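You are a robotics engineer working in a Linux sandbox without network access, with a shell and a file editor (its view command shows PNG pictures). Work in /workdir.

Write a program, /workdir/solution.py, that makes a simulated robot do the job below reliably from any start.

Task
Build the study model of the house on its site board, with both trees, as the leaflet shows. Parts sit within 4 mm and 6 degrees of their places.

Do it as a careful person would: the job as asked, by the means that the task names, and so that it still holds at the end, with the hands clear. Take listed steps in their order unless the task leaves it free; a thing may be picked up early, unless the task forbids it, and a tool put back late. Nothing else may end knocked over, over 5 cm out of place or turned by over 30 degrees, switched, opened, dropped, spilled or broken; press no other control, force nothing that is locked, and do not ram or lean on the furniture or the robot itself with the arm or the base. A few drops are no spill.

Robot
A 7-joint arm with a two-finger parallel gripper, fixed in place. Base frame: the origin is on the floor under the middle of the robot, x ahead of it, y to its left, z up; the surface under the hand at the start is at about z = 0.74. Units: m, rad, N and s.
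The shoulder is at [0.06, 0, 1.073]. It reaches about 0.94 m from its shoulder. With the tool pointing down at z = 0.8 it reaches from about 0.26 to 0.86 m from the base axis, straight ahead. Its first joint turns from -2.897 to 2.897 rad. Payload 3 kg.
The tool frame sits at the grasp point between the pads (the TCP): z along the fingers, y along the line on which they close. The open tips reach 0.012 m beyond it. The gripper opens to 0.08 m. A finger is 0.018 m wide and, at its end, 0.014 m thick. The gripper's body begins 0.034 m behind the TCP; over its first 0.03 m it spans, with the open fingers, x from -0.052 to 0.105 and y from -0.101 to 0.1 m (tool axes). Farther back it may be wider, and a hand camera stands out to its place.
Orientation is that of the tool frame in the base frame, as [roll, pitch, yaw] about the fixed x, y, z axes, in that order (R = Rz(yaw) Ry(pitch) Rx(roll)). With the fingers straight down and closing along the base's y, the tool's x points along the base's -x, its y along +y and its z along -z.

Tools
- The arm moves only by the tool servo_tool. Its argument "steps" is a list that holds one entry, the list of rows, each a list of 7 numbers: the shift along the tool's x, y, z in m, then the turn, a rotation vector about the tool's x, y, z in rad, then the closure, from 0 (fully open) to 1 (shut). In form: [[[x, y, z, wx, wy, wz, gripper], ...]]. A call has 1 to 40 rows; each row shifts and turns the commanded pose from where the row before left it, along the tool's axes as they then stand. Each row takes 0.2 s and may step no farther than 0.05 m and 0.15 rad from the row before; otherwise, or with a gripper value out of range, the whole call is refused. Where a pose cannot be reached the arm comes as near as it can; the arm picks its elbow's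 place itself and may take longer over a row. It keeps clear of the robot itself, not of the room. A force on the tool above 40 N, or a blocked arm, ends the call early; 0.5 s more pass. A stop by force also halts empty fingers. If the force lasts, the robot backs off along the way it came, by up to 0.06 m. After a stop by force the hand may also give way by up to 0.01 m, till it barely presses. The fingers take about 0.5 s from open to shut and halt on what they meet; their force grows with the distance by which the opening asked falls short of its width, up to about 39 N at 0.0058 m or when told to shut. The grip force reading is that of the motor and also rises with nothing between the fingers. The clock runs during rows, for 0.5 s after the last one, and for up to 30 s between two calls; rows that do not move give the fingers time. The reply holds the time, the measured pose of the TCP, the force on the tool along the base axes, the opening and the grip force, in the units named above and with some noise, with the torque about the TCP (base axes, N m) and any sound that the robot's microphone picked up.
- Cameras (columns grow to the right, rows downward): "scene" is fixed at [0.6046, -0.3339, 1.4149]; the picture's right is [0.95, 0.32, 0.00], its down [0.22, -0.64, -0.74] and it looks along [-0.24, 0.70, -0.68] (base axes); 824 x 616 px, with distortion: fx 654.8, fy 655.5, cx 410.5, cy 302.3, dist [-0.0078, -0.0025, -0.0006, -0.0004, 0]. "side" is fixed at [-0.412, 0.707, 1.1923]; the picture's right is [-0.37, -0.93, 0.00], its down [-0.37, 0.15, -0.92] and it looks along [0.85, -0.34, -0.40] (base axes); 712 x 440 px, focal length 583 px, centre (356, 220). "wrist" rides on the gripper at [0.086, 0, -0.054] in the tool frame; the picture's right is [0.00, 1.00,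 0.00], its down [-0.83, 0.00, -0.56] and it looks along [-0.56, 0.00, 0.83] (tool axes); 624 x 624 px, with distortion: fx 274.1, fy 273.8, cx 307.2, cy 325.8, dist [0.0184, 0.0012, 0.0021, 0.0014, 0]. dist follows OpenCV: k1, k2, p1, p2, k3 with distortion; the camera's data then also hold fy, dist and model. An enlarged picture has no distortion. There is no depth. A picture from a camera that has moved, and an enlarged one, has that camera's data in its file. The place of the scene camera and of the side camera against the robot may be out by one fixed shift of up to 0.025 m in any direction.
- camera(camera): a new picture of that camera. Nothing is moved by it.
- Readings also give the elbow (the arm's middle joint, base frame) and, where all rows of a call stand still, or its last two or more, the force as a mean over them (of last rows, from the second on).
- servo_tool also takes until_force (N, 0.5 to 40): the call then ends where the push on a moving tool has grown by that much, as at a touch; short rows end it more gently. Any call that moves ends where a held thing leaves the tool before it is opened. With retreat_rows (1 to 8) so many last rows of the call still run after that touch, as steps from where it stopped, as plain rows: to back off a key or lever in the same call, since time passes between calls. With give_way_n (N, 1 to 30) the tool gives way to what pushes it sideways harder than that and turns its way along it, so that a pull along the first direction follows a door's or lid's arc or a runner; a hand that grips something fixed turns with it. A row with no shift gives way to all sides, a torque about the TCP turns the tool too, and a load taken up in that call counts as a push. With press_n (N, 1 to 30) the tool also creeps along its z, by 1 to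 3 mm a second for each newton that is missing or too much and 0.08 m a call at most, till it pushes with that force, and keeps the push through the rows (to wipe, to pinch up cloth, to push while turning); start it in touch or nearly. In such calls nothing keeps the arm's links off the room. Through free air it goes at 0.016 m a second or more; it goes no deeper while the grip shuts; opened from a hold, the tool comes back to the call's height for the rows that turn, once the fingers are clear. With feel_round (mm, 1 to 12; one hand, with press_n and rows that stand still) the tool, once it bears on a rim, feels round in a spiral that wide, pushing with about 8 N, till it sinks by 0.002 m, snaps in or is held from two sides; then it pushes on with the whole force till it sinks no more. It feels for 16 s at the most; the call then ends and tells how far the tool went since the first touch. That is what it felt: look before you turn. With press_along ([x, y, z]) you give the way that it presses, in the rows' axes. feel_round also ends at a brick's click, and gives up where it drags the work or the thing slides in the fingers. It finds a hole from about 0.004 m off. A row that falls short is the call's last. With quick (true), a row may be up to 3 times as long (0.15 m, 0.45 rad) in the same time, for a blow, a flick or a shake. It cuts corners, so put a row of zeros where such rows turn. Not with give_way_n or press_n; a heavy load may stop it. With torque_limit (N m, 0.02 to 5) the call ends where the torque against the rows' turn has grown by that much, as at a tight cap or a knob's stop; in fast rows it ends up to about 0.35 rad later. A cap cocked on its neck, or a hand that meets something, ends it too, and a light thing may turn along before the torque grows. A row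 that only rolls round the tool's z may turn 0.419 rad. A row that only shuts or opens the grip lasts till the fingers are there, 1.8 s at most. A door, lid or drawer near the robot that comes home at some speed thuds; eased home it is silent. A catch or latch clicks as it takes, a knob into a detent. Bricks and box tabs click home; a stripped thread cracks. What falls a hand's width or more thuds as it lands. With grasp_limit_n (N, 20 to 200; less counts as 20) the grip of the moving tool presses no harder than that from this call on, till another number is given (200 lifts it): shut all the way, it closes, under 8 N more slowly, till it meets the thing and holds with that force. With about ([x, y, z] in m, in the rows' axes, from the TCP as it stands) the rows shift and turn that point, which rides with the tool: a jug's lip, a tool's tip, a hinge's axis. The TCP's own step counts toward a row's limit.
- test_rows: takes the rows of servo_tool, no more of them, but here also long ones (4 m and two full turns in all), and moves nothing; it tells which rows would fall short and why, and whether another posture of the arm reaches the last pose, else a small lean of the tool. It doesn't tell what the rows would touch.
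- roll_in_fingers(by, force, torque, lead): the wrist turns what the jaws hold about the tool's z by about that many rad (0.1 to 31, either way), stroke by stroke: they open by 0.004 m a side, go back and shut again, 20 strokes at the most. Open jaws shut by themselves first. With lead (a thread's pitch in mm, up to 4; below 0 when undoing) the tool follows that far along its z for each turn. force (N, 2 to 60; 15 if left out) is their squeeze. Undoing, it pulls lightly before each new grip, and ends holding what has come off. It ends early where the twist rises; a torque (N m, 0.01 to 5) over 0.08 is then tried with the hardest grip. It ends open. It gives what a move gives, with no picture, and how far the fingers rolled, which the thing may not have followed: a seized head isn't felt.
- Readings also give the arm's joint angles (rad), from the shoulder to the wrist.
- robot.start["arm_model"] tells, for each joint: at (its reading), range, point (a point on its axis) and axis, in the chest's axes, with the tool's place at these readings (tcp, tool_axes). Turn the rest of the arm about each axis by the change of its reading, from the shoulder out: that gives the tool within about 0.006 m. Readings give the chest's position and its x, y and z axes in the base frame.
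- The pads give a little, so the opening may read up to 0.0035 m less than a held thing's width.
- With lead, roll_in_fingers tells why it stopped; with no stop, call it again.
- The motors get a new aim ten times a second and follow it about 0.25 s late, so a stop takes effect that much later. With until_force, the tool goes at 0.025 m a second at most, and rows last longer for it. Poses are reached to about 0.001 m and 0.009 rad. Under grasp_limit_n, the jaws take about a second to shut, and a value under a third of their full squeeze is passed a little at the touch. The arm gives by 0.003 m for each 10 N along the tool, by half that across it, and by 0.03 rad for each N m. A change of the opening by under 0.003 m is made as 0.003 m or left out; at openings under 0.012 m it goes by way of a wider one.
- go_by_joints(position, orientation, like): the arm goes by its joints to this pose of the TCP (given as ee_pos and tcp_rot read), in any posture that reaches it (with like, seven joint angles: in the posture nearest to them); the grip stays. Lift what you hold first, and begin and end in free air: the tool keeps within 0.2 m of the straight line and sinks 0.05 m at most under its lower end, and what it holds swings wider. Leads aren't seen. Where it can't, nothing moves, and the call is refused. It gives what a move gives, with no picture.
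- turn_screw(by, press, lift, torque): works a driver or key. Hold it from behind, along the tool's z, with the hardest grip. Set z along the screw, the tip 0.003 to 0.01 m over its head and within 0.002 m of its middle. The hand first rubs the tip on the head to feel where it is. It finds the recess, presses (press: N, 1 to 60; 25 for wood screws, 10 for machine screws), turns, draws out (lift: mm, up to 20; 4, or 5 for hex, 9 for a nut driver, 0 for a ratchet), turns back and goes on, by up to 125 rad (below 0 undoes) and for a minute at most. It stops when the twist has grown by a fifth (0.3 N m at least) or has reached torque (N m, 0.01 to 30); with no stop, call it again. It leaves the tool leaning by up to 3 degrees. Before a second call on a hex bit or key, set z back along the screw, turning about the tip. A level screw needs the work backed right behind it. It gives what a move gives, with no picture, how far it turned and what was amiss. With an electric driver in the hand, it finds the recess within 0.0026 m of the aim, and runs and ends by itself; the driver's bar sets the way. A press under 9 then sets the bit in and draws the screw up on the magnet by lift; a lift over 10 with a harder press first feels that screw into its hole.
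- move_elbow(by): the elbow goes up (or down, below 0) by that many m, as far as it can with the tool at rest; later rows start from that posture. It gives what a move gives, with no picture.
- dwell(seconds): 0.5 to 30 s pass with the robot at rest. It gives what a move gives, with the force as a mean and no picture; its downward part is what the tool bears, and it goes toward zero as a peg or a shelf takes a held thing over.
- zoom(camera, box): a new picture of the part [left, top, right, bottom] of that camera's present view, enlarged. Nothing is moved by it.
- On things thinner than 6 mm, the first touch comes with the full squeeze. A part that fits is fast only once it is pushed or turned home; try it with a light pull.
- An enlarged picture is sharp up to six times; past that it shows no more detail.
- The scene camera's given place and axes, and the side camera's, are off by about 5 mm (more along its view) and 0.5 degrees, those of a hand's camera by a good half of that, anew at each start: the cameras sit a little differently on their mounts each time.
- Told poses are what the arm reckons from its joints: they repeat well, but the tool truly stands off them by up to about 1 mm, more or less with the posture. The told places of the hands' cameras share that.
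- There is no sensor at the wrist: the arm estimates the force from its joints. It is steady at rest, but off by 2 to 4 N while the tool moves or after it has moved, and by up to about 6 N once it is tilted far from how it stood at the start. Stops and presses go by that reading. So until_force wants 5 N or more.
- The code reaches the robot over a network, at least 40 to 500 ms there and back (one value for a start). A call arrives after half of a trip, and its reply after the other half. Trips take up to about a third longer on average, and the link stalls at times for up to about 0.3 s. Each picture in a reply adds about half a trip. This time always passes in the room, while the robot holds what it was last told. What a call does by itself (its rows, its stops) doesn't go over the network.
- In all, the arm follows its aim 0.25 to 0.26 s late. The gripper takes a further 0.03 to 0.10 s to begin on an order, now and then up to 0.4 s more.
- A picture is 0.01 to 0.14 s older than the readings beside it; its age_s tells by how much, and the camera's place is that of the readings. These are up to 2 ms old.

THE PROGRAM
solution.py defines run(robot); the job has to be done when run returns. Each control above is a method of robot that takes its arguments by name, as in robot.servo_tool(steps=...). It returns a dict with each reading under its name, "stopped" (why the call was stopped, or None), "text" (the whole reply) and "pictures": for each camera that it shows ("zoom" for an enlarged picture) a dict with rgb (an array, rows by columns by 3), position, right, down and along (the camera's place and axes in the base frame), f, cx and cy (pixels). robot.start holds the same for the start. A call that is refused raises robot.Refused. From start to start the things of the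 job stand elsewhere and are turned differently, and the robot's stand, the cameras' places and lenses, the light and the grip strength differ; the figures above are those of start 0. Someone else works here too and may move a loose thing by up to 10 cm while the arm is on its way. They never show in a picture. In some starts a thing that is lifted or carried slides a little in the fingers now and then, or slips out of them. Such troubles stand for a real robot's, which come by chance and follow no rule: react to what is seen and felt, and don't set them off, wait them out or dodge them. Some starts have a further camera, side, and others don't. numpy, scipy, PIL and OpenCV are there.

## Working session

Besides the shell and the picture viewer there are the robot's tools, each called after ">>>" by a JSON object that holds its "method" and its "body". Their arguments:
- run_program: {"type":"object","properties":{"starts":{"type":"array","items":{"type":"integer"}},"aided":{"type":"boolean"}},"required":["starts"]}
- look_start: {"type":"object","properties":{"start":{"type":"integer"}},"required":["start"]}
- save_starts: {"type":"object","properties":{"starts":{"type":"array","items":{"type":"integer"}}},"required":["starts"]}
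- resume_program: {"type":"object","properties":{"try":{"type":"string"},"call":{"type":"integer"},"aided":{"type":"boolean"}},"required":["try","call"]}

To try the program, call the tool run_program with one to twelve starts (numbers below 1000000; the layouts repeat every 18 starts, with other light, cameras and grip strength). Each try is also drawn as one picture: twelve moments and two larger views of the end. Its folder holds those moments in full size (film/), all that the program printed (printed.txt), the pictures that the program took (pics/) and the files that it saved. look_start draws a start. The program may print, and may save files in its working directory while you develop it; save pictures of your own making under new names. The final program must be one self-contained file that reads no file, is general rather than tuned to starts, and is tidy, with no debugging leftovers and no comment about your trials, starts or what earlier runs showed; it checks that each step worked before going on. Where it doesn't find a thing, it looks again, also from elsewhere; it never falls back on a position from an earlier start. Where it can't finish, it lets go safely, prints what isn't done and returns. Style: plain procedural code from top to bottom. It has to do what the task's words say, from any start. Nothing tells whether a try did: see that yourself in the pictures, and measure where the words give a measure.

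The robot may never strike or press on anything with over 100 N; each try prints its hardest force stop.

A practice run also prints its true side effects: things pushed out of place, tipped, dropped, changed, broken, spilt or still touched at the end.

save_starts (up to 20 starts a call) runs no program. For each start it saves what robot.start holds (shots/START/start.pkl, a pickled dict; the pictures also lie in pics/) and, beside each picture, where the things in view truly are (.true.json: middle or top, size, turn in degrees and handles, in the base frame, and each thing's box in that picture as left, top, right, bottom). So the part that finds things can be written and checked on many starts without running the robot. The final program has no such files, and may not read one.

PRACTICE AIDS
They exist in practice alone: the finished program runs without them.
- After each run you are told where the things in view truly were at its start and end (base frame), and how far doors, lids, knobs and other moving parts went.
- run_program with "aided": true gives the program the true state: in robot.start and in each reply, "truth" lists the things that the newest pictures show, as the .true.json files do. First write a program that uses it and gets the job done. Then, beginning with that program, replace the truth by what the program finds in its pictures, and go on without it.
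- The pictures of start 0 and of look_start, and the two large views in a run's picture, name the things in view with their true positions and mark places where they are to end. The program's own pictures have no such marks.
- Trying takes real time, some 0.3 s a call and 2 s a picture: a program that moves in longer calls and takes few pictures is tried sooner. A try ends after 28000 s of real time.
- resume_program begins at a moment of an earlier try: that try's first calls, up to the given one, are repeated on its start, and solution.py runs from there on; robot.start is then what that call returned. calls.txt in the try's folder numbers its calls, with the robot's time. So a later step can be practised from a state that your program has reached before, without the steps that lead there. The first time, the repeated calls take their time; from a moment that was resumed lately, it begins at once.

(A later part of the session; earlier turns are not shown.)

>>> {"method": "run_program", "body": {"starts": [76,77,78,79,80,81,82,83,84,85,86,87]}}

```text
start 76: the program ran to its end; ended at 1190 s after 920 calls; force stops 0; side effects: none; picture: runs/041_start76/film.png
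truly, at the start (base frame, m): site board middle [0.259, 0.496, 0.749], turned -44.0 degrees; window wall middle [0.074, 0.839, 0.778], turned -22.0 degrees; red wall middle [0.01, 0.79, 0.778], turned -22.0 degrees; blue wall middle [0.062, 0.694, 0.778], turned -22.0 degrees; model column middle [0.403, 0.361, 0.782], turned -45.0 degrees; model column middle [0.438, 0.325, 0.782], turned -45.0 degrees; model column middle [0.442, 0.4, 0.782], turned -45.0 degrees; model column middle [0.477, 0.364, 0.782], turned -45.0 degrees; model staircase middle [0.655, 0.485, 0.778], turned -86.0 degrees; long floor slab middle [0.506, 0.202, 0.746], turned -46.0 degrees; terrace slab middle [-0.129, 0.666, 0.746], turned -89.0 degrees; notched wall middle [0.088, 0.759, 0.772], turned -22.0 degrees; notched wall middle [-0.016, 0.725, 0.772], turned -22.0 degrees; roof beam middle [-0.007, 0.553, 0.748], turned 136.0 degrees; roof beam middle [0.252, 0.3, 0.748], turned 133.0 degrees; roof slab middle [0.381, 0.163, 0.757], turned 128.0 degrees
truly, at the end (base frame, m): site board middle [0.259, 0.497, 0.749], turned -44.0 degrees; window wall middle [0.274, 0.565, 0.78], turned -44.0 degrees; red wall middle [0.216, 0.596, 0.78], turned 46.0 degrees; blue wall middle [0.299, 0.478, 0.78], turned -44.0 degrees; model column middle [0.245, 0.547, 0.784], turned 136.0 degrees; model column middle [0.228, 0.426, 0.784], turned 46.0 degrees; model column middle [0.252, 0.404, 0.784], turned -44.0 degrees; model column middle [0.339, 0.499, 0.784], turned 47.0 degrees; model staircase middle [0.216, 0.482, 0.786], turned -44.0 degrees; long floor slab middle [0.274, 0.542, 0.818], turned -44.0 degrees; terrace slab middle [0.265, 0.442, 0.818], turned -43.0 degrees; notched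 wall middle [0.227, 0.587, 0.843], turned 46.0 degrees; notched wall middle [0.306, 0.51, 0.843], turned -134.0 degrees; roof beam middle [0.256, 0.537, 0.868], turned 136.0 degrees; roof beam middle [0.276, 0.559, 0.868], turned 136.0 degrees; roof slab middle [0.266, 0.549, 0.882], turned -44.0 degrees
actions [1, 1, 3, 1, 1, 1, 1, 1, 1, 1, 1, 1, 1, 1, 1, 1, 1] time 1635 pics 256

start 77: the program ran to its end; ended at 1094 s after 969 calls; force stops 0; side effects: none; picture: runs/041_start77/film.png
truly, at the start (base frame, m): site board middle [0.495, -0.032, 0.749], turned -95.0 degrees; window wall middle [0.607, 0.253, 0.778], turned -105.0 degrees; red wall middle [0.55, 0.313, 0.778], turned -105.0 degrees; blue wall middle [0.461, 0.25, 0.778], turned -105.0 degrees; model column middle [0.482, -0.282, 0.782], turned -88.0 degrees; model column middle [0.484, -0.332, 0.782], turned -88.0 degrees; model column middle [0.537, -0.279, 0.782], turned -88.0 degrees; model column middle [0.539, -0.329, 0.782], turned -88.0 degrees; model staircase middle [0.694, -0.381, 0.778], turned -6.0 degrees; long floor slab middle [0.407, -0.361, 0.746], turned -92.0 degrees; terrace slab middle [0.328, 0.235, 0.746], turned 164.0 degrees; notched wall middle [0.528, 0.232, 0.772], turned -105.0 degrees; notched wall middle [0.483, 0.331, 0.772], turned -105.0 degrees; roof beam middle [0.329, -0.01, 0.748], turned 95.0 degrees; roof beam middle [0.285, -0.041, 0.748], turned 98.0 degrees; roof slab middle [0.314, -0.304, 0.757], turned 105.0 degrees
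truly, at the end (base frame, m): site board middle [0.495, -0.032, 0.749], turned -95.0 degrees; window wall middle [0.558, 0.0, 0.78], turned -95.0 degrees; red wall middle [0.545, 0.065, 0.78], turned 175.0 degrees; blue wall middle [0.505, -0.074, 0.78], turned -94.0 degrees; model column middle [0.525, 0.012, 0.784], turned -95.0 degrees; model column middle [0.421, -0.051, 0.784], turned -5.0 degrees; model column middle [0.546, -0.092, 0.784], turned -94.0 degrees; model column middle [0.419, -0.084, 0.784], turned 86.0 degrees; model staircase middle [0.456, -0.007, 0.786], turned -94.0 degrees; long floor slab middle [0.539, -0.014, 0.818], turned -95.0 degrees; terrace slab middle [0.456, -0.07, 0.818], turned -95.0 degrees; notched wall middle [0.544, 0.05, 0.843], turned 176.0 degrees; notched wall middle [0.536, -0.06, 0.843], turned 175.0 degrees; roof beam middle [0.525, -0.004, 0.868], turned 85.0 degrees; roof beam middle [0.555, -0.006, 0.868], turned 85.0 degrees; roof slab middle [0.541, -0.004, 0.882], turned -95.0 degrees
actions [1, 1, 1, 1, 2, 1, 1, 1, 1, 1, 1, 1, 1, 1, 1, 1, 1] time 1528 pics 271

start 78: the program ran to its end; ended at 1119 s after 1052 calls; force stops 0; side effects: none; picture: runs/041_start78/film.png
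truly, at the start (base frame, m): site board middle [0.456, 0.287, 0.749], turned -52.0 degrees; window wall middle [0.316, 0.574, 0.778], turned -74.0 degrees; red wall middle [0.237, 0.595, 0.778], turned -74.0 degrees; blue wall middle [0.194, 0.494, 0.778], turned -74.0 degrees; model column middle [0.635, 0.163, 0.782], turned -46.0 degrees; model column middle [0.669, 0.128, 0.782], turned -46.0 degrees; model column middle [0.674, 0.202, 0.782], turned -46.0 degrees; model column middle [0.709, 0.166, 0.782], turned -46.0 degrees; model staircase middle [0.77, 0.007, 0.778], turned -53.0 degrees; long floor slab middle [0.634, 0.011, 0.746], turned -41.0 degrees; terrace slab middle [0.112, 0.399, 0.746], turned -54.0 degrees; notched wall middle [0.261, 0.514, 0.772], turned -74.0 degrees; notched wall middle [0.17, 0.575, 0.772], turned -74.0 degrees; roof beam middle [0.258, 0.242, 0.748], turned -26.0 degrees; roof beam middle [0.401, 0.129, 0.748], turned -46.0 degrees; roof slab middle [0.569, -0.05, 0.757], turned -53.0 degrees
truly, at the end (base frame, m): site board middle [0.456, 0.287, 0.749], turned -52.0 degrees; window wall middle [0.481, 0.353, 0.78], turned 128.0 degrees; red wall middle [0.428, 0.391, 0.78], turned -142.0 degrees; blue wall middle [0.493, 0.263, 0.78], turned -52.0 degrees; model column middle [0.449, 0.339, 0.784], turned -52.0 degrees; model column middle [0.416, 0.222, 0.784], turned 38.0 degrees; model column middle [0.535, 0.278, 0.784], turned 38.0 degrees; model column middle [0.436, 0.197, 0.784], turned 130.0 degrees; model staircase middle [0.412, 0.279, 0.786], turned -51.0 degrees; long floor slab middle [0.477, 0.33, 0.818], turned -52.0 degrees; terrace slab middle [0.454, 0.232, 0.818], turned -52.0 degrees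; notched wall middle [0.437, 0.381, 0.843], turned 38.0 degrees; notched wall middle [0.505, 0.295, 0.843], turned -142.0 degrees; roof beam middle [0.483, 0.348, 0.868], turned 128.0 degrees; roof beam middle [0.459, 0.329, 0.868], turned -51.0 degrees; roof slab middle [0.472, 0.339, 0.882], turned -51.0 degrees
actions [1, 1, 1, 1, 1, 1, 1, 1, 1, 1, 1, 1, 1, 1, 2, 1, 1] time 1631 pics 309

start 79: the program ran to its end; ended at 1094 s after 919 calls; force stops 0; side effects: none; picture: runs/041_start79/film.png
truly, at the start (base frame, m): site board middle [0.489, 0.3, 0.749], turned 30.0 degrees; window wall middle [0.357, 0.542, 0.778], turned -63.0 degrees; red wall middle [0.276, 0.548, 0.778], turned -63.0 degrees; blue wall middle [0.252, 0.441, 0.778], turned -63.0 degrees; model column middle [0.649, 0.174, 0.782], turned -47.0 degrees; model column middle [0.683, 0.137, 0.782], turned -47.0 degrees; model column middle [0.689, 0.211, 0.782], turned -47.0 degrees; model column middle [0.723, 0.175, 0.782], turned -47.0 degrees; model staircase middle [0.907, 0.191, 0.778], turned 124.0 degrees; long floor slab middle [0.611, 0.081, 0.746], turned -61.0 degrees; terrace slab middle [0.119, 0.409, 0.746], turned -50.0 degrees; notched wall middle [0.314, 0.473, 0.772], turned -63.0 degrees; notched wall middle [0.214, 0.516, 0.772], turned -63.0 degrees; roof beam middle [0.207, 0.332, 0.748], turned 168.0 degrees; roof beam middle [0.385, 0.094, 0.748], turned -41.0 degrees; roof slab middle [0.543, -0.031, 0.757], turned -47.0 degrees
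truly, at the end (base frame, m): site board middle [0.489, 0.3, 0.749], turned 30.0 degrees; window wall middle [0.428, 0.334, 0.78], turned 30.0 degrees; red wall middle [0.382, 0.286, 0.78], turned -60.0 degrees; blue wall middle [0.519, 0.332, 0.78], turned 30.0 degrees; model column middle [0.437, 0.3, 0.784], turned 30.0 degrees; model column middle [0.547, 0.251, 0.784], turned 30.0 degrees; model column middle [0.509, 0.377, 0.784], turned 119.0 degrees; model column middle [0.575, 0.266, 0.784], turned -150.0 degrees; model staircase middle [0.491, 0.254, 0.786], turned 30.0 degrees; long floor slab middle [0.451, 0.327, 0.818], turned 30.0 degrees; terrace slab middle [0.544, 0.29, 0.818], turned 29.0 degrees; notched wall middle [0.395, 0.294, 0.843], turned -60.0 degrees; notched wall middle [0.49, 0.349, 0.843], turned -60.0 degrees; roof beam middle [0.45, 0.309, 0.868], turned -150.0 degrees; roof beam middle [0.435, 0.335, 0.868], turned 30.0 degrees; roof slab middle [0.443, 0.323, 0.882], turned -150.0 degrees
actions [1, 1, 1, 1, 1, 1, 1, 2, 1, 1, 1, 1, 1, 1, 1, 1, 1] time 1521 pics 256

start 80: the program ran to its end; ended at 1175 s after 959 calls; force stops 0; side effects: none; picture: runs/041_start80/film.png
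truly, at the start (base frame, m): site board middle [0.385, 0.493, 0.749], turned -136.0 degrees; window wall middle [0.268, 0.727, 0.778], turned -44.0 degrees; red wall middle [0.19, 0.705, 0.778], turned -44.0 degrees; blue wall middle [0.202, 0.596, 0.778], turned -44.0 degrees; model column middle [0.557, 0.275, 0.782], turned -38.0 degrees; model column middle [0.597, 0.245, 0.782], turned -38.0 degrees; model column middle [0.591, 0.319, 0.782], turned -38.0 degrees; model column middle [0.63, 0.288, 0.782], turned -38.0 degrees; model staircase middle [0.435, 0.312, 0.778], turned -124.0 degrees; long floor slab middle [0.534, 0.179, 0.746], turned -42.0 degrees; terrace slab middle [0.127, 0.552, 0.746], turned 40.0 degrees; notched wall middle [0.251, 0.647, 0.772], turned -44.0 degrees; notched wall middle [0.142, 0.654, 0.772], turned -44.0 degrees; roof beam middle [0.3, 0.226, 0.748], turned -58.0 degrees; roof beam middle [0.321, 0.294, 0.748], turned -30.0 degrees; roof slab middle [0.549, 0.049, 0.757], turned -41.0 degrees
truly, at the end (base frame, m): site board middle [0.385, 0.493, 0.749], turned -136.0 degrees; window wall middle [0.452, 0.475, 0.78], turned 44.0 degrees; red wall middle [0.486, 0.533, 0.78], turned -46.0 degrees; blue wall middle [0.365, 0.454, 0.78], turned -136.0 degrees; model column middle [0.436, 0.506, 0.784], turned 135.0 degrees; model column middle [0.384, 0.414, 0.784], turned 134.0 degrees; model column middle [0.293, 0.504, 0.784], turned 45.0 degrees; model column middle [0.316, 0.526, 0.784], turned 136.0 degrees; model staircase middle [0.372, 0.536, 0.786], turned -136.0 degrees; long floor slab middle [0.43, 0.478, 0.818], turned -136.0 degrees; terrace slab middle [0.33, 0.489, 0.818], turned -135.0 degrees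; notched wall middle [0.398, 0.446, 0.843], turned -46.0 degrees; notched wall middle [0.477, 0.523, 0.843], turned -46.0 degrees; roof beam middle [0.448, 0.474, 0.868], turned 44.0 degrees; roof beam middle [0.427, 0.496, 0.868], turned 44.0 degrees; roof slab middle [0.437, 0.485, 0.882], turned 44.0 degrees
actions [1, 1, 1, 1, 3, 1, 2, 1, 1, 1, 1, 1, 1, 1, 2, 1, 1] time 1590 pics 283

start 81: the program ran to its end; ended at 1280 s after 1036 calls; force stops 0; side effects: none; picture: runs/041_start81/film.png
truly, at the start (base frame, m): site board middle [0.374, 0.443, 0.749], turned 136.0 degrees; window wall middle [0.266, 0.74, 0.778], turned -67.0 degrees; red wall middle [0.186, 0.752, 0.778], turned -67.0 degrees; blue wall middle [0.154, 0.647, 0.778], turned -67.0 degrees; model column middle [0.564, 0.271, 0.782], turned -54.0 degrees; model column middle [0.593, 0.231, 0.782], turned -54.0 degrees; model column middle [0.608, 0.304, 0.782], turned -54.0 degrees; model column middle [0.638, 0.263, 0.782], turned -54.0 degrees; model staircase middle [0.783, 0.26, 0.778], turned 53.0 degrees; long floor slab middle [0.552, 0.17, 0.746], turned -48.0 degrees; terrace slab middle [0.049, 0.61, 0.746], turned 43.0 degrees; notched wall middle [0.218, 0.674, 0.772], turned -67.0 degrees; notched wall middle [0.121, 0.724, 0.772], turned -67.0 degrees; roof beam middle [0.204, 0.359, 0.748], turned -55.0 degrees; roof beam middle [0.354, 0.233, 0.748], turned 141.0 degrees; roof slab middle [0.48, 0.098, 0.757], turned -66.0 degrees
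truly, at the end (base frame, m): site board middle [0.374, 0.443, 0.749], turned 136.0 degrees; window wall middle [0.359, 0.375, 0.78], turned -44.0 degrees; red wall middle [0.418, 0.343, 0.78], turned -133.0 degrees; blue wall middle [0.334, 0.462, 0.78], turned -43.0 degrees; model column middle [0.389, 0.393, 0.784], turned 137.0 degrees; model column middle [0.405, 0.513, 0.784], turned -44.0 degrees; model column middle [0.295, 0.441, 0.784], turned -44.0 degrees; model column middle [0.382, 0.535, 0.784], turned 136.0 degrees; model staircase middle [0.416, 0.458, 0.786], turned 136.0 degrees; long floor slab middle [0.36, 0.399, 0.818], turned 137.0 degrees; terrace slab middle [0.368, 0.498, 0.818], turned 136.0 degrees; notched wall middle [0.407, 0.354, 0.843], turned -133.0 degrees; notched wall middle [0.327, 0.429, 0.843], turned -133.0 degrees; roof beam middle [0.378, 0.403, 0.868], turned -43.0 degrees; roof beam middle [0.357, 0.381, 0.868], turned 137.0 degrees; roof slab middle [0.368, 0.392, 0.882], turned -43.0 degrees
actions [1, 1, 1, 1, 1, 1, 1, 2, 1, 1, 1, 1, 1, 5, 1, 1, 1] time 1699 pics 288

start 82: the program ran to its end; ended at 1117 s after 840 calls; force stops 0; side effects: none; picture: runs/041_start82/film.png
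truly, at the start (base frame, m): site board middle [0.452, 0.407, 0.749], turned 55.0 degrees; window wall middle [0.38, 0.66, 0.778], turned -52.0 degrees; red wall middle [0.299, 0.649, 0.778], turned -52.0 degrees; blue wall middle [0.296, 0.54, 0.778], turned -52.0 degrees; model column middle [0.576, 0.287, 0.782], turned -61.0 degrees; model column middle [0.6, 0.243, 0.782], turned -61.0 degrees; model column middle [0.624, 0.314, 0.782], turned -61.0 degrees; model column middle [0.648, 0.27, 0.782], turned -61.0 degrees; model staircase middle [0.846, 0.124, 0.778], turned 24.0 degrees; long floor slab middle [0.707, 0.027, 0.746], turned -136.0 degrees; terrace slab middle [0.064, 0.533, 0.746], turned 94.0 degrees; notched wall middle [0.351, 0.583, 0.772], turned -52.0 degrees; notched wall middle [0.244, 0.606, 0.772], turned -52.0 degrees; roof beam middle [0.254, 0.323, 0.748], turned -26.0 degrees; roof beam middle [0.405, 0.153, 0.748], turned -42.0 degrees; roof slab middle [0.562, 0.148, 0.757], turned 120.0 degrees
truly, at the end (base frame, m): site board middle [0.452, 0.407, 0.749], turned 55.0 degrees; window wall middle [0.382, 0.412, 0.78], turned 55.0 degrees; red wall middle [0.361, 0.349, 0.78], turned -35.0 degrees; blue wall middle [0.465, 0.45, 0.78], turned -125.0 degrees; model column middle [0.405, 0.385, 0.784], turned -125.0 degrees; model column middle [0.438, 0.485, 0.784], turned 55.0 degrees; model column middle [0.544, 0.414, 0.784], turned 55.0 degrees; model column middle [0.526, 0.388, 0.784], turned 55.0 degrees; model staircase middle [0.473, 0.367, 0.786], turned 55.0 degrees; long floor slab middle [0.406, 0.415, 0.818], turned 55.0 degrees; terrace slab middle [0.505, 0.421, 0.818], turned 56.0 degrees; notched wall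 middle [0.432, 0.452, 0.843], turned 145.0 degrees; notched wall middle [0.369, 0.362, 0.843], turned -35.0 degrees; roof beam middle [0.389, 0.416, 0.868], turned 55.0 degrees; roof beam middle [0.413, 0.399, 0.868], turned -125.0 degrees; roof slab middle [0.401, 0.408, 0.882], turned 55.0 degrees
actions [1, 1, 1, 1, 1, 1, 1, 1, 1, 1, 1, 1, 1, 1, 1, 1, 1] time 1538 pics 243

start 83: the program ran to its end; ended at 1088 s after 856 calls; force stops 0; side effects: none; picture: runs/041_start83/film.png
truly, at the start (base frame, m): site board middle [0.477, 0.46, 0.749], turned 140.0 degrees; window wall middle [0.388, 0.76, 0.778], turned -45.0 degrees; red wall middle [0.308, 0.741, 0.778], turned -45.0 degrees; blue wall middle [0.318, 0.632, 0.778], turned -45.0 degrees; model column middle [0.646, 0.297, 0.782], turned -43.0 degrees; model column middle [0.683, 0.263, 0.782], turned -43.0 degrees; model column middle [0.684, 0.337, 0.782], turned -43.0 degrees; model column middle [0.72, 0.303, 0.782], turned -43.0 degrees; model staircase middle [0.827, 0.198, 0.778], turned -168.0 degrees; long floor slab middle [0.647, 0.142, 0.746], turned -39.0 degrees; terrace slab middle [0.197, 0.6, 0.746], turned 175.0 degrees; notched wall middle [0.367, 0.681, 0.772], turned -45.0 degrees; notched wall middle [0.259, 0.691, 0.772], turned -45.0 degrees; roof beam middle [0.253, 0.422, 0.748], turned -83.0 degrees; roof beam middle [0.466, 0.239, 0.748], turned -73.0 degrees; roof slab middle [0.58, 0.065, 0.757], turned 122.0 degrees
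truly, at the end (base frame, m): site board middle [0.477, 0.46, 0.749], turned 140.0 degrees; window wall middle [0.466, 0.391, 0.78], turned 140.0 degrees; red wall middle [0.526, 0.363, 0.78], turned -130.0 degrees; blue wall middle [0.436, 0.477, 0.78], turned -40.0 degrees; model column middle [0.494, 0.411, 0.784], turned 50.0 degrees; model column middle [0.503, 0.532, 0.784], turned 49.0 degrees; model column middle [0.398, 0.453, 0.784], turned 49.0 degrees; model column middle [0.479, 0.552, 0.784], turned -41.0 degrees; model staircase middle [0.519, 0.477, 0.786], turned 140.0 degrees; long floor slab middle [0.465, 0.415, 0.818], turned 140.0 degrees; terrace slab middle [0.468, 0.514, 0.818], turned 140.0 degrees; notched wall middle [0.515, 0.373, 0.843], turned -130.0 degrees; notched wall middle [0.431, 0.444, 0.843], turned -130.0 degrees; roof beam middle [0.464, 0.397, 0.868], turned -40.0 degrees; roof beam middle [0.483, 0.42, 0.868], turned -40.0 degrees; roof slab middle [0.474, 0.409, 0.882], turned 140.0 degrees
actions [1, 1, 1, 1, 1, 1, 1, 1, 1, 1, 1, 1, 1, 1, 1, 1, 1] time 1488 pics 251

start 84: the program ran to its end; ended at 2722 s after 1989 calls; force stops 0; side effects: none; picture: runs/041_start84/film.png
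truly, at the start (base frame, m): site board middle [0.527, 0.357, 0.749], turned -45.0 degrees; window wall middle [0.426, 0.607, 0.778], turned -56.0 degrees; red wall middle [0.345, 0.603, 0.778], turned -56.0 degrees; blue wall middle [0.333, 0.495, 0.778], turned -56.0 degrees; model column middle [0.686, 0.219, 0.782], turned -45.0 degrees; model column middle [0.721, 0.184, 0.782], turned -45.0 degrees; model column middle [0.725, 0.258, 0.782], turned -45.0 degrees; model column middle [0.76, 0.223, 0.782], turned -45.0 degrees; model staircase middle [0.788, 0.135, 0.778], turned 25.0 degrees; long floor slab middle [0.696, 0.086, 0.746], turned 130.0 degrees; terrace slab middle [0.191, 0.474, 0.746], turned 71.0 degrees; notched wall middle [0.391, 0.533, 0.772], turned -56.0 degrees; notched wall middle [0.286, 0.564, 0.772], turned -56.0 degrees; roof beam middle [0.375, 0.274, 0.748], turned 165.0 degrees; roof beam middle [0.502, 0.162, 0.748], turned 107.0 degrees; roof slab middle [0.641, 0.01, 0.757], turned -44.0 degrees
truly, at the end (base frame, m): site board middle [0.527, 0.357, 0.749], turned -45.0 degrees; window wall middle [0.544, 0.425, 0.78], turned 135.0 degrees; red wall middle [0.486, 0.458, 0.78], turned 45.0 degrees; blue wall middle [0.567, 0.337, 0.78], turned -45.0 degrees; model column middle [0.514, 0.408, 0.784], turned -45.0 degrees; model column middle [0.494, 0.288, 0.784], turned 45.0 degrees; model column middle [0.607, 0.357, 0.784], turned 45.0 degrees; model column middle [0.518, 0.265, 0.784], turned 135.0 degrees; model staircase middle [0.484, 0.344, 0.786], turned -45.0 degrees; long floor slab middle [0.543, 0.402, 0.818], turned -45.0 degrees; terrace slab middle [0.531, 0.303, 0.818], turned -44.0 degrees; notched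 wall middle [0.498, 0.448, 0.843], turned 45.0 degrees; notched wall middle [0.575, 0.37, 0.843], turned -135.0 degrees; roof beam middle [0.525, 0.399, 0.868], turned 135.0 degrees; roof beam middle [0.547, 0.42, 0.868], turned 135.0 degrees; roof slab middle [0.536, 0.408, 0.882], turned 135.0 degrees
actions [1, 1, 1, 1, 1, 1, 1, 1, 1, 1, 1, 1, 1, 1, 18, 1, 17] time 3264 pics 510
Gave up: no hold brings the part to its seat. Not done: tree.

start 85: the program ran to its end; ended at 1115 s after 906 calls; force stops 0; side effects: none; picture: runs/041_start85/film.png
truly, at the start (base frame, m): site board middle [0.383, 0.428, 0.749], turned 135.0 degrees; window wall middle [0.262, 0.697, 0.778], turned -42.0 degrees; red wall middle [0.183, 0.673, 0.778], turned -42.0 degrees; blue wall middle [0.199, 0.565, 0.778], turned -42.0 degrees; model column middle [0.537, 0.236, 0.782], turned -45.0 degrees; model column middle [0.572, 0.201, 0.782], turned -45.0 degrees; model column middle [0.576, 0.275, 0.782], turned -45.0 degrees; model column middle [0.611, 0.24, 0.782], turned -45.0 degrees; model staircase middle [0.652, 0.135, 0.778], turned -147.0 degrees; long floor slab middle [0.532, 0.088, 0.746], turned 128.0 degrees; terrace slab middle [0.06, 0.419, 0.746], turned -125.0 degrees; notched wall middle [0.246, 0.617, 0.772], turned -42.0 degrees; notched wall middle [0.137, 0.621, 0.772], turned -42.0 degrees; roof beam middle [0.226, 0.286, 0.748], turned -2.0 degrees; roof beam middle [0.389, 0.19, 0.748], turned -81.0 degrees; roof slab middle [0.479, 0.02, 0.757], turned -47.0 degrees
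truly, at the end (base frame, m): site board middle [0.384, 0.429, 0.749], turned 135.0 degrees; window wall middle [0.366, 0.361, 0.78], turned -45.0 degrees; red wall middle [0.424, 0.328, 0.78], turned 45.0 degrees; blue wall middle [0.345, 0.449, 0.78], turned -45.0 degrees; model column middle [0.397, 0.379, 0.784], turned 135.0 degrees; model column middle [0.304, 0.429, 0.784], turned 45.0 degrees; model column middle [0.394, 0.52, 0.784], turned -45.0 degrees; model column middle [0.417, 0.498, 0.784], turned 44.0 degrees; model staircase middle [0.427, 0.442, 0.786], turned 135.0 degrees; long floor slab middle [0.368, 0.386, 0.818], turned 135.0 degrees; terrace slab middle [0.381, 0.484, 0.818], turned 135.0 degrees; notched wall middle [0.414, 0.34, 0.843], turned 44.0 degrees; notched wall middle [0.337, 0.418, 0.843], turned 45.0 degrees; roof beam middle [0.387, 0.389, 0.868], turned -45.0 degrees; roof beam middle [0.365, 0.368, 0.868], turned 135.0 degrees; roof slab middle [0.376, 0.379, 0.882], turned -45.0 degrees
actions [1, 1, 1, 1, 1, 1, 1, 1, 1, 1, 1, 1, 1, 1, 1, 1, 1] time 1541 pics 258

start 86: the program ran to its end; ended at 4047 s after 1480 calls; force stops 0; side effects: none; picture: runs/041_start86/film.png
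truly, at the start (base frame, m): site board middle [0.456, 0.357, 0.749], turned -45.0 degrees; window wall middle [0.274, 0.678, 0.778], turned -31.0 degrees; red wall middle [0.202, 0.64, 0.778], turned -31.0 degrees; blue wall middle [0.238, 0.536, 0.778], turned -31.0 degrees; model column middle [0.696, 0.254, 0.782], turned -27.0 degrees; model column middle [0.741, 0.231, 0.782], turned -27.0 degrees; model column middle [0.721, 0.303, 0.782], turned -27.0 degrees; model column middle [0.766, 0.28, 0.782], turned -27.0 degrees; model staircase middle [0.86, 0.226, 0.778], turned 150.0 degrees; long floor slab middle [0.651, 0.141, 0.746], turned -38.0 degrees; terrace slab middle [0.078, 0.513, 0.746], turned -135.0 degrees; notched wall middle [0.274, 0.597, 0.772], turned -31.0 degrees; notched wall middle [0.166, 0.579, 0.772], turned -31.0 degrees; roof beam middle [0.295, 0.301, 0.748], turned 122.0 degrees; roof beam middle [0.416, 0.155, 0.748], turned -24.0 degrees; roof slab middle [0.558, 0.037, 0.757], turned -46.0 degrees
truly, at the end (base frame, m): site board middle [0.456, 0.357, 0.749], turned -45.0 degrees; window wall middle [0.274, 0.678, 0.778], turned -31.0 degrees; red wall middle [0.202, 0.64, 0.778], turned -31.0 degrees; blue wall middle [0.238, 0.536, 0.778], turned -31.0 degrees; model column middle [0.696, 0.254, 0.782], turned -27.0 degrees; model column middle [0.741, 0.231, 0.782], turned -27.0 degrees; model column middle [0.721, 0.303, 0.782], turned -27.0 degrees; model column middle [0.766, 0.28, 0.782], turned -27.0 degrees; model staircase middle [0.86, 0.226, 0.778], turned 150.0 degrees; long floor slab middle [0.651, 0.141, 0.746], turned -38.0 degrees; terrace slab middle [0.078, 0.513, 0.746], turned -135.0 degrees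; notched wall middle [0.274, 0.597, 0.772], turned -31.0 degrees; notched wall middle [0.166, 0.579, 0.772], turned -31.0 degrees; roof beam middle [0.295, 0.301, 0.748], turned 122.0 degrees; roof beam middle [0.416, 0.155, 0.748], turned -24.0 degrees; roof slab middle [0.558, 0.037, 0.757], turned -46.0 degrees
actions [8, 0, 0, 0, 0, 0, 0, 0, 0, 0, 0, 0, 0, 0, 0, 0, 0] time 4696 pics 627
Gave up: a blue wall was not found. Not done: blue wall, red wall, window wall, column, column, column, column, staircase, long slab, terrace slab, notched wall, notched wall, beam, beam, roof, tree, tree.

start 87: the program ran to its end; ended at 1326 s after 1025 calls; force stops 0; side effects: none; picture: runs/041_start87/film.png
truly, at the start (base frame, m): site board middle [0.254, 0.545, 0.749], turned -38.0 degrees; window wall middle [0.161, 0.83, 0.778], turned -45.0 degrees; red wall middle [0.082, 0.809, 0.778], turned -45.0 degrees; blue wall middle [0.092, 0.701, 0.778], turned -45.0 degrees; model column middle [0.408, 0.38, 0.782], turned -47.0 degrees; model column middle [0.442, 0.344, 0.782], turned -47.0 degrees; model column middle [0.448, 0.418, 0.782], turned -47.0 degrees; model column middle [0.483, 0.381, 0.782], turned -47.0 degrees; model staircase middle [0.565, 0.218, 0.778], turned 123.0 degrees; long floor slab middle [0.434, 0.24, 0.746], turned -50.0 degrees; terrace slab middle [-0.094, 0.708, 0.746], turned -110.0 degrees; notched wall middle [0.142, 0.75, 0.772], turned -45.0 degrees; notched wall middle [0.033, 0.76, 0.772], turned -45.0 degrees; roof beam middle [0.118, 0.434, 0.748], turned -44.0 degrees; roof beam middle [0.253, 0.28, 0.748], turned 99.0 degrees; roof slab middle [0.375, 0.128, 0.757], turned -25.0 degrees
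truly, at the end (base frame, m): site board middle [0.254, 0.545, 0.749], turned -38.0 degrees; window wall middle [0.263, 0.615, 0.78], turned -38.0 degrees; red wall middle [0.202, 0.641, 0.78], turned 51.0 degrees; blue wall middle [0.296, 0.53, 0.78], turned -38.0 degrees; model column middle [0.235, 0.594, 0.784], turned 142.0 degrees; model column middle [0.23, 0.473, 0.784], turned 52.0 degrees; model column middle [0.333, 0.555, 0.784], turned -128.0 degrees; model column middle [0.255, 0.453, 0.784], turned -37.0 degrees; model staircase middle [0.213, 0.527, 0.786], turned -39.0 degrees; long floor slab middle [0.265, 0.591, 0.818], turned -38.0 degrees; terrace slab middle [0.265, 0.491, 0.818], turned -39.0 degrees; notched wall middle [0.214, 0.632, 0.843], turned -128.0 degrees; notched wall middle [0.3, 0.564, 0.843], turned 52.0 degrees; roof beam middle [0.248, 0.587, 0.868], turned -38.0 degrees; roof beam middle [0.266, 0.61, 0.868], turned 141.0 degrees; roof slab middle [0.257, 0.599, 0.882], turned 141.0 degrees
actions [1, 1, 1, 1, 1, 1, 1, 1, 1, 1, 1, 1, 1, 1, 1, 1, 1] time 1868 pics 299
```

```bash
cd /workdir; ls runs | tail -20; ./an 041_start84 200 | head -100
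```

```text
036_start49
036_start50
036_start51
036_start52
036_start53
038_start50
039_start49
040_start42
041_start76
041_start77
041_start78
041_start79
041_start80
041_start81
041_start82
041_start83
041_start84
041_start85
041_start86
041_start87
== 041_start84
[7 staircase] #110 REVIEW leaflet 0.44 0.21
[12 beam] #176 BLOCKED 14.66 left 2.66 4.0:0.2,-0.1,4.9 F1 6.1:0.0,-0.1,6.1 F1 8.2:0.0,-0.1,8.6 F2 10.3:0.1,-0.2,10.8 F2 12.4:-0.7,0.7,11.7 F4 14.5:-1.2,0.4,12.0 F7
[14 roof] #200 board review 0.63 [1.82 -1.79 -0. -0. 0. -1.35]
[16 tree] #226 ASIDE roof
[16 tree] #242 ASIDE roof
[14 roof] #249 board review 0.75 [2.48 -1.15 -0. -0. 0. -3.86]
[16 tree] #261 ASIDE roof
[14 roof] #268 board review 0.76 [-0. 0. 0. -0. 0. -0.]
[16 tree] #277 ASIDE roof
[14 roof] #284 board review 0.8 [2.08 -0.5 0. 0. 0. -12.85]
[16 tree] #296 ASIDE roof
[16 tree] #312 ASIDE roof
[16 tree] #328 ASIDE roof
[16 tree] #344 ASIDE roof
[14 roof] #351 board review 0.75 [-0. 0. 0. 0. -0. -0.]
[16 tree] #360 ASIDE roof
[14 roof] #367 board review 0.73 [-0. 0. 0. -0. -0. -0.]
[16 tree] #376 ASIDE roof
[14 roof] #383 board review 0.77 [0. 0. 0. -0. -0. -0.]
[16 tree] #392 ASIDE roof
[14 roof] #399 board review 0.77 [0. 0. 0. 0. -0. 0.]
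[16 tree] #408 ASIDE roof
[14 roof] #415 board review 0.79 [0. 0. 0. 0. 0. -0.]
[16 tree] #424 ASIDE roof
[14 roof] #431 board review 0.78 [0. -0. 0. -0. 0. -0.]
[16 tree] #440 ASIDE roof
[14 roof] #447 board review 0.72 [2.09 -0.94 -0. 0. 0. -6.36]
[16 tree] #459 ASIDE roof
[14 roof] #466 board review 0.74 [0. 0. 0. -0. -0. 0.]
[16 tree] #475 ASIDE roof
[14 roof] #482 board review 0.79 [-0. 0. 0. 0. 0. -0.]
[16 tree] #491 ASIDE roof
[14 roof] #498 board review 0.73 [2.4 -1.35 0. 0. 0. -5.52]
```

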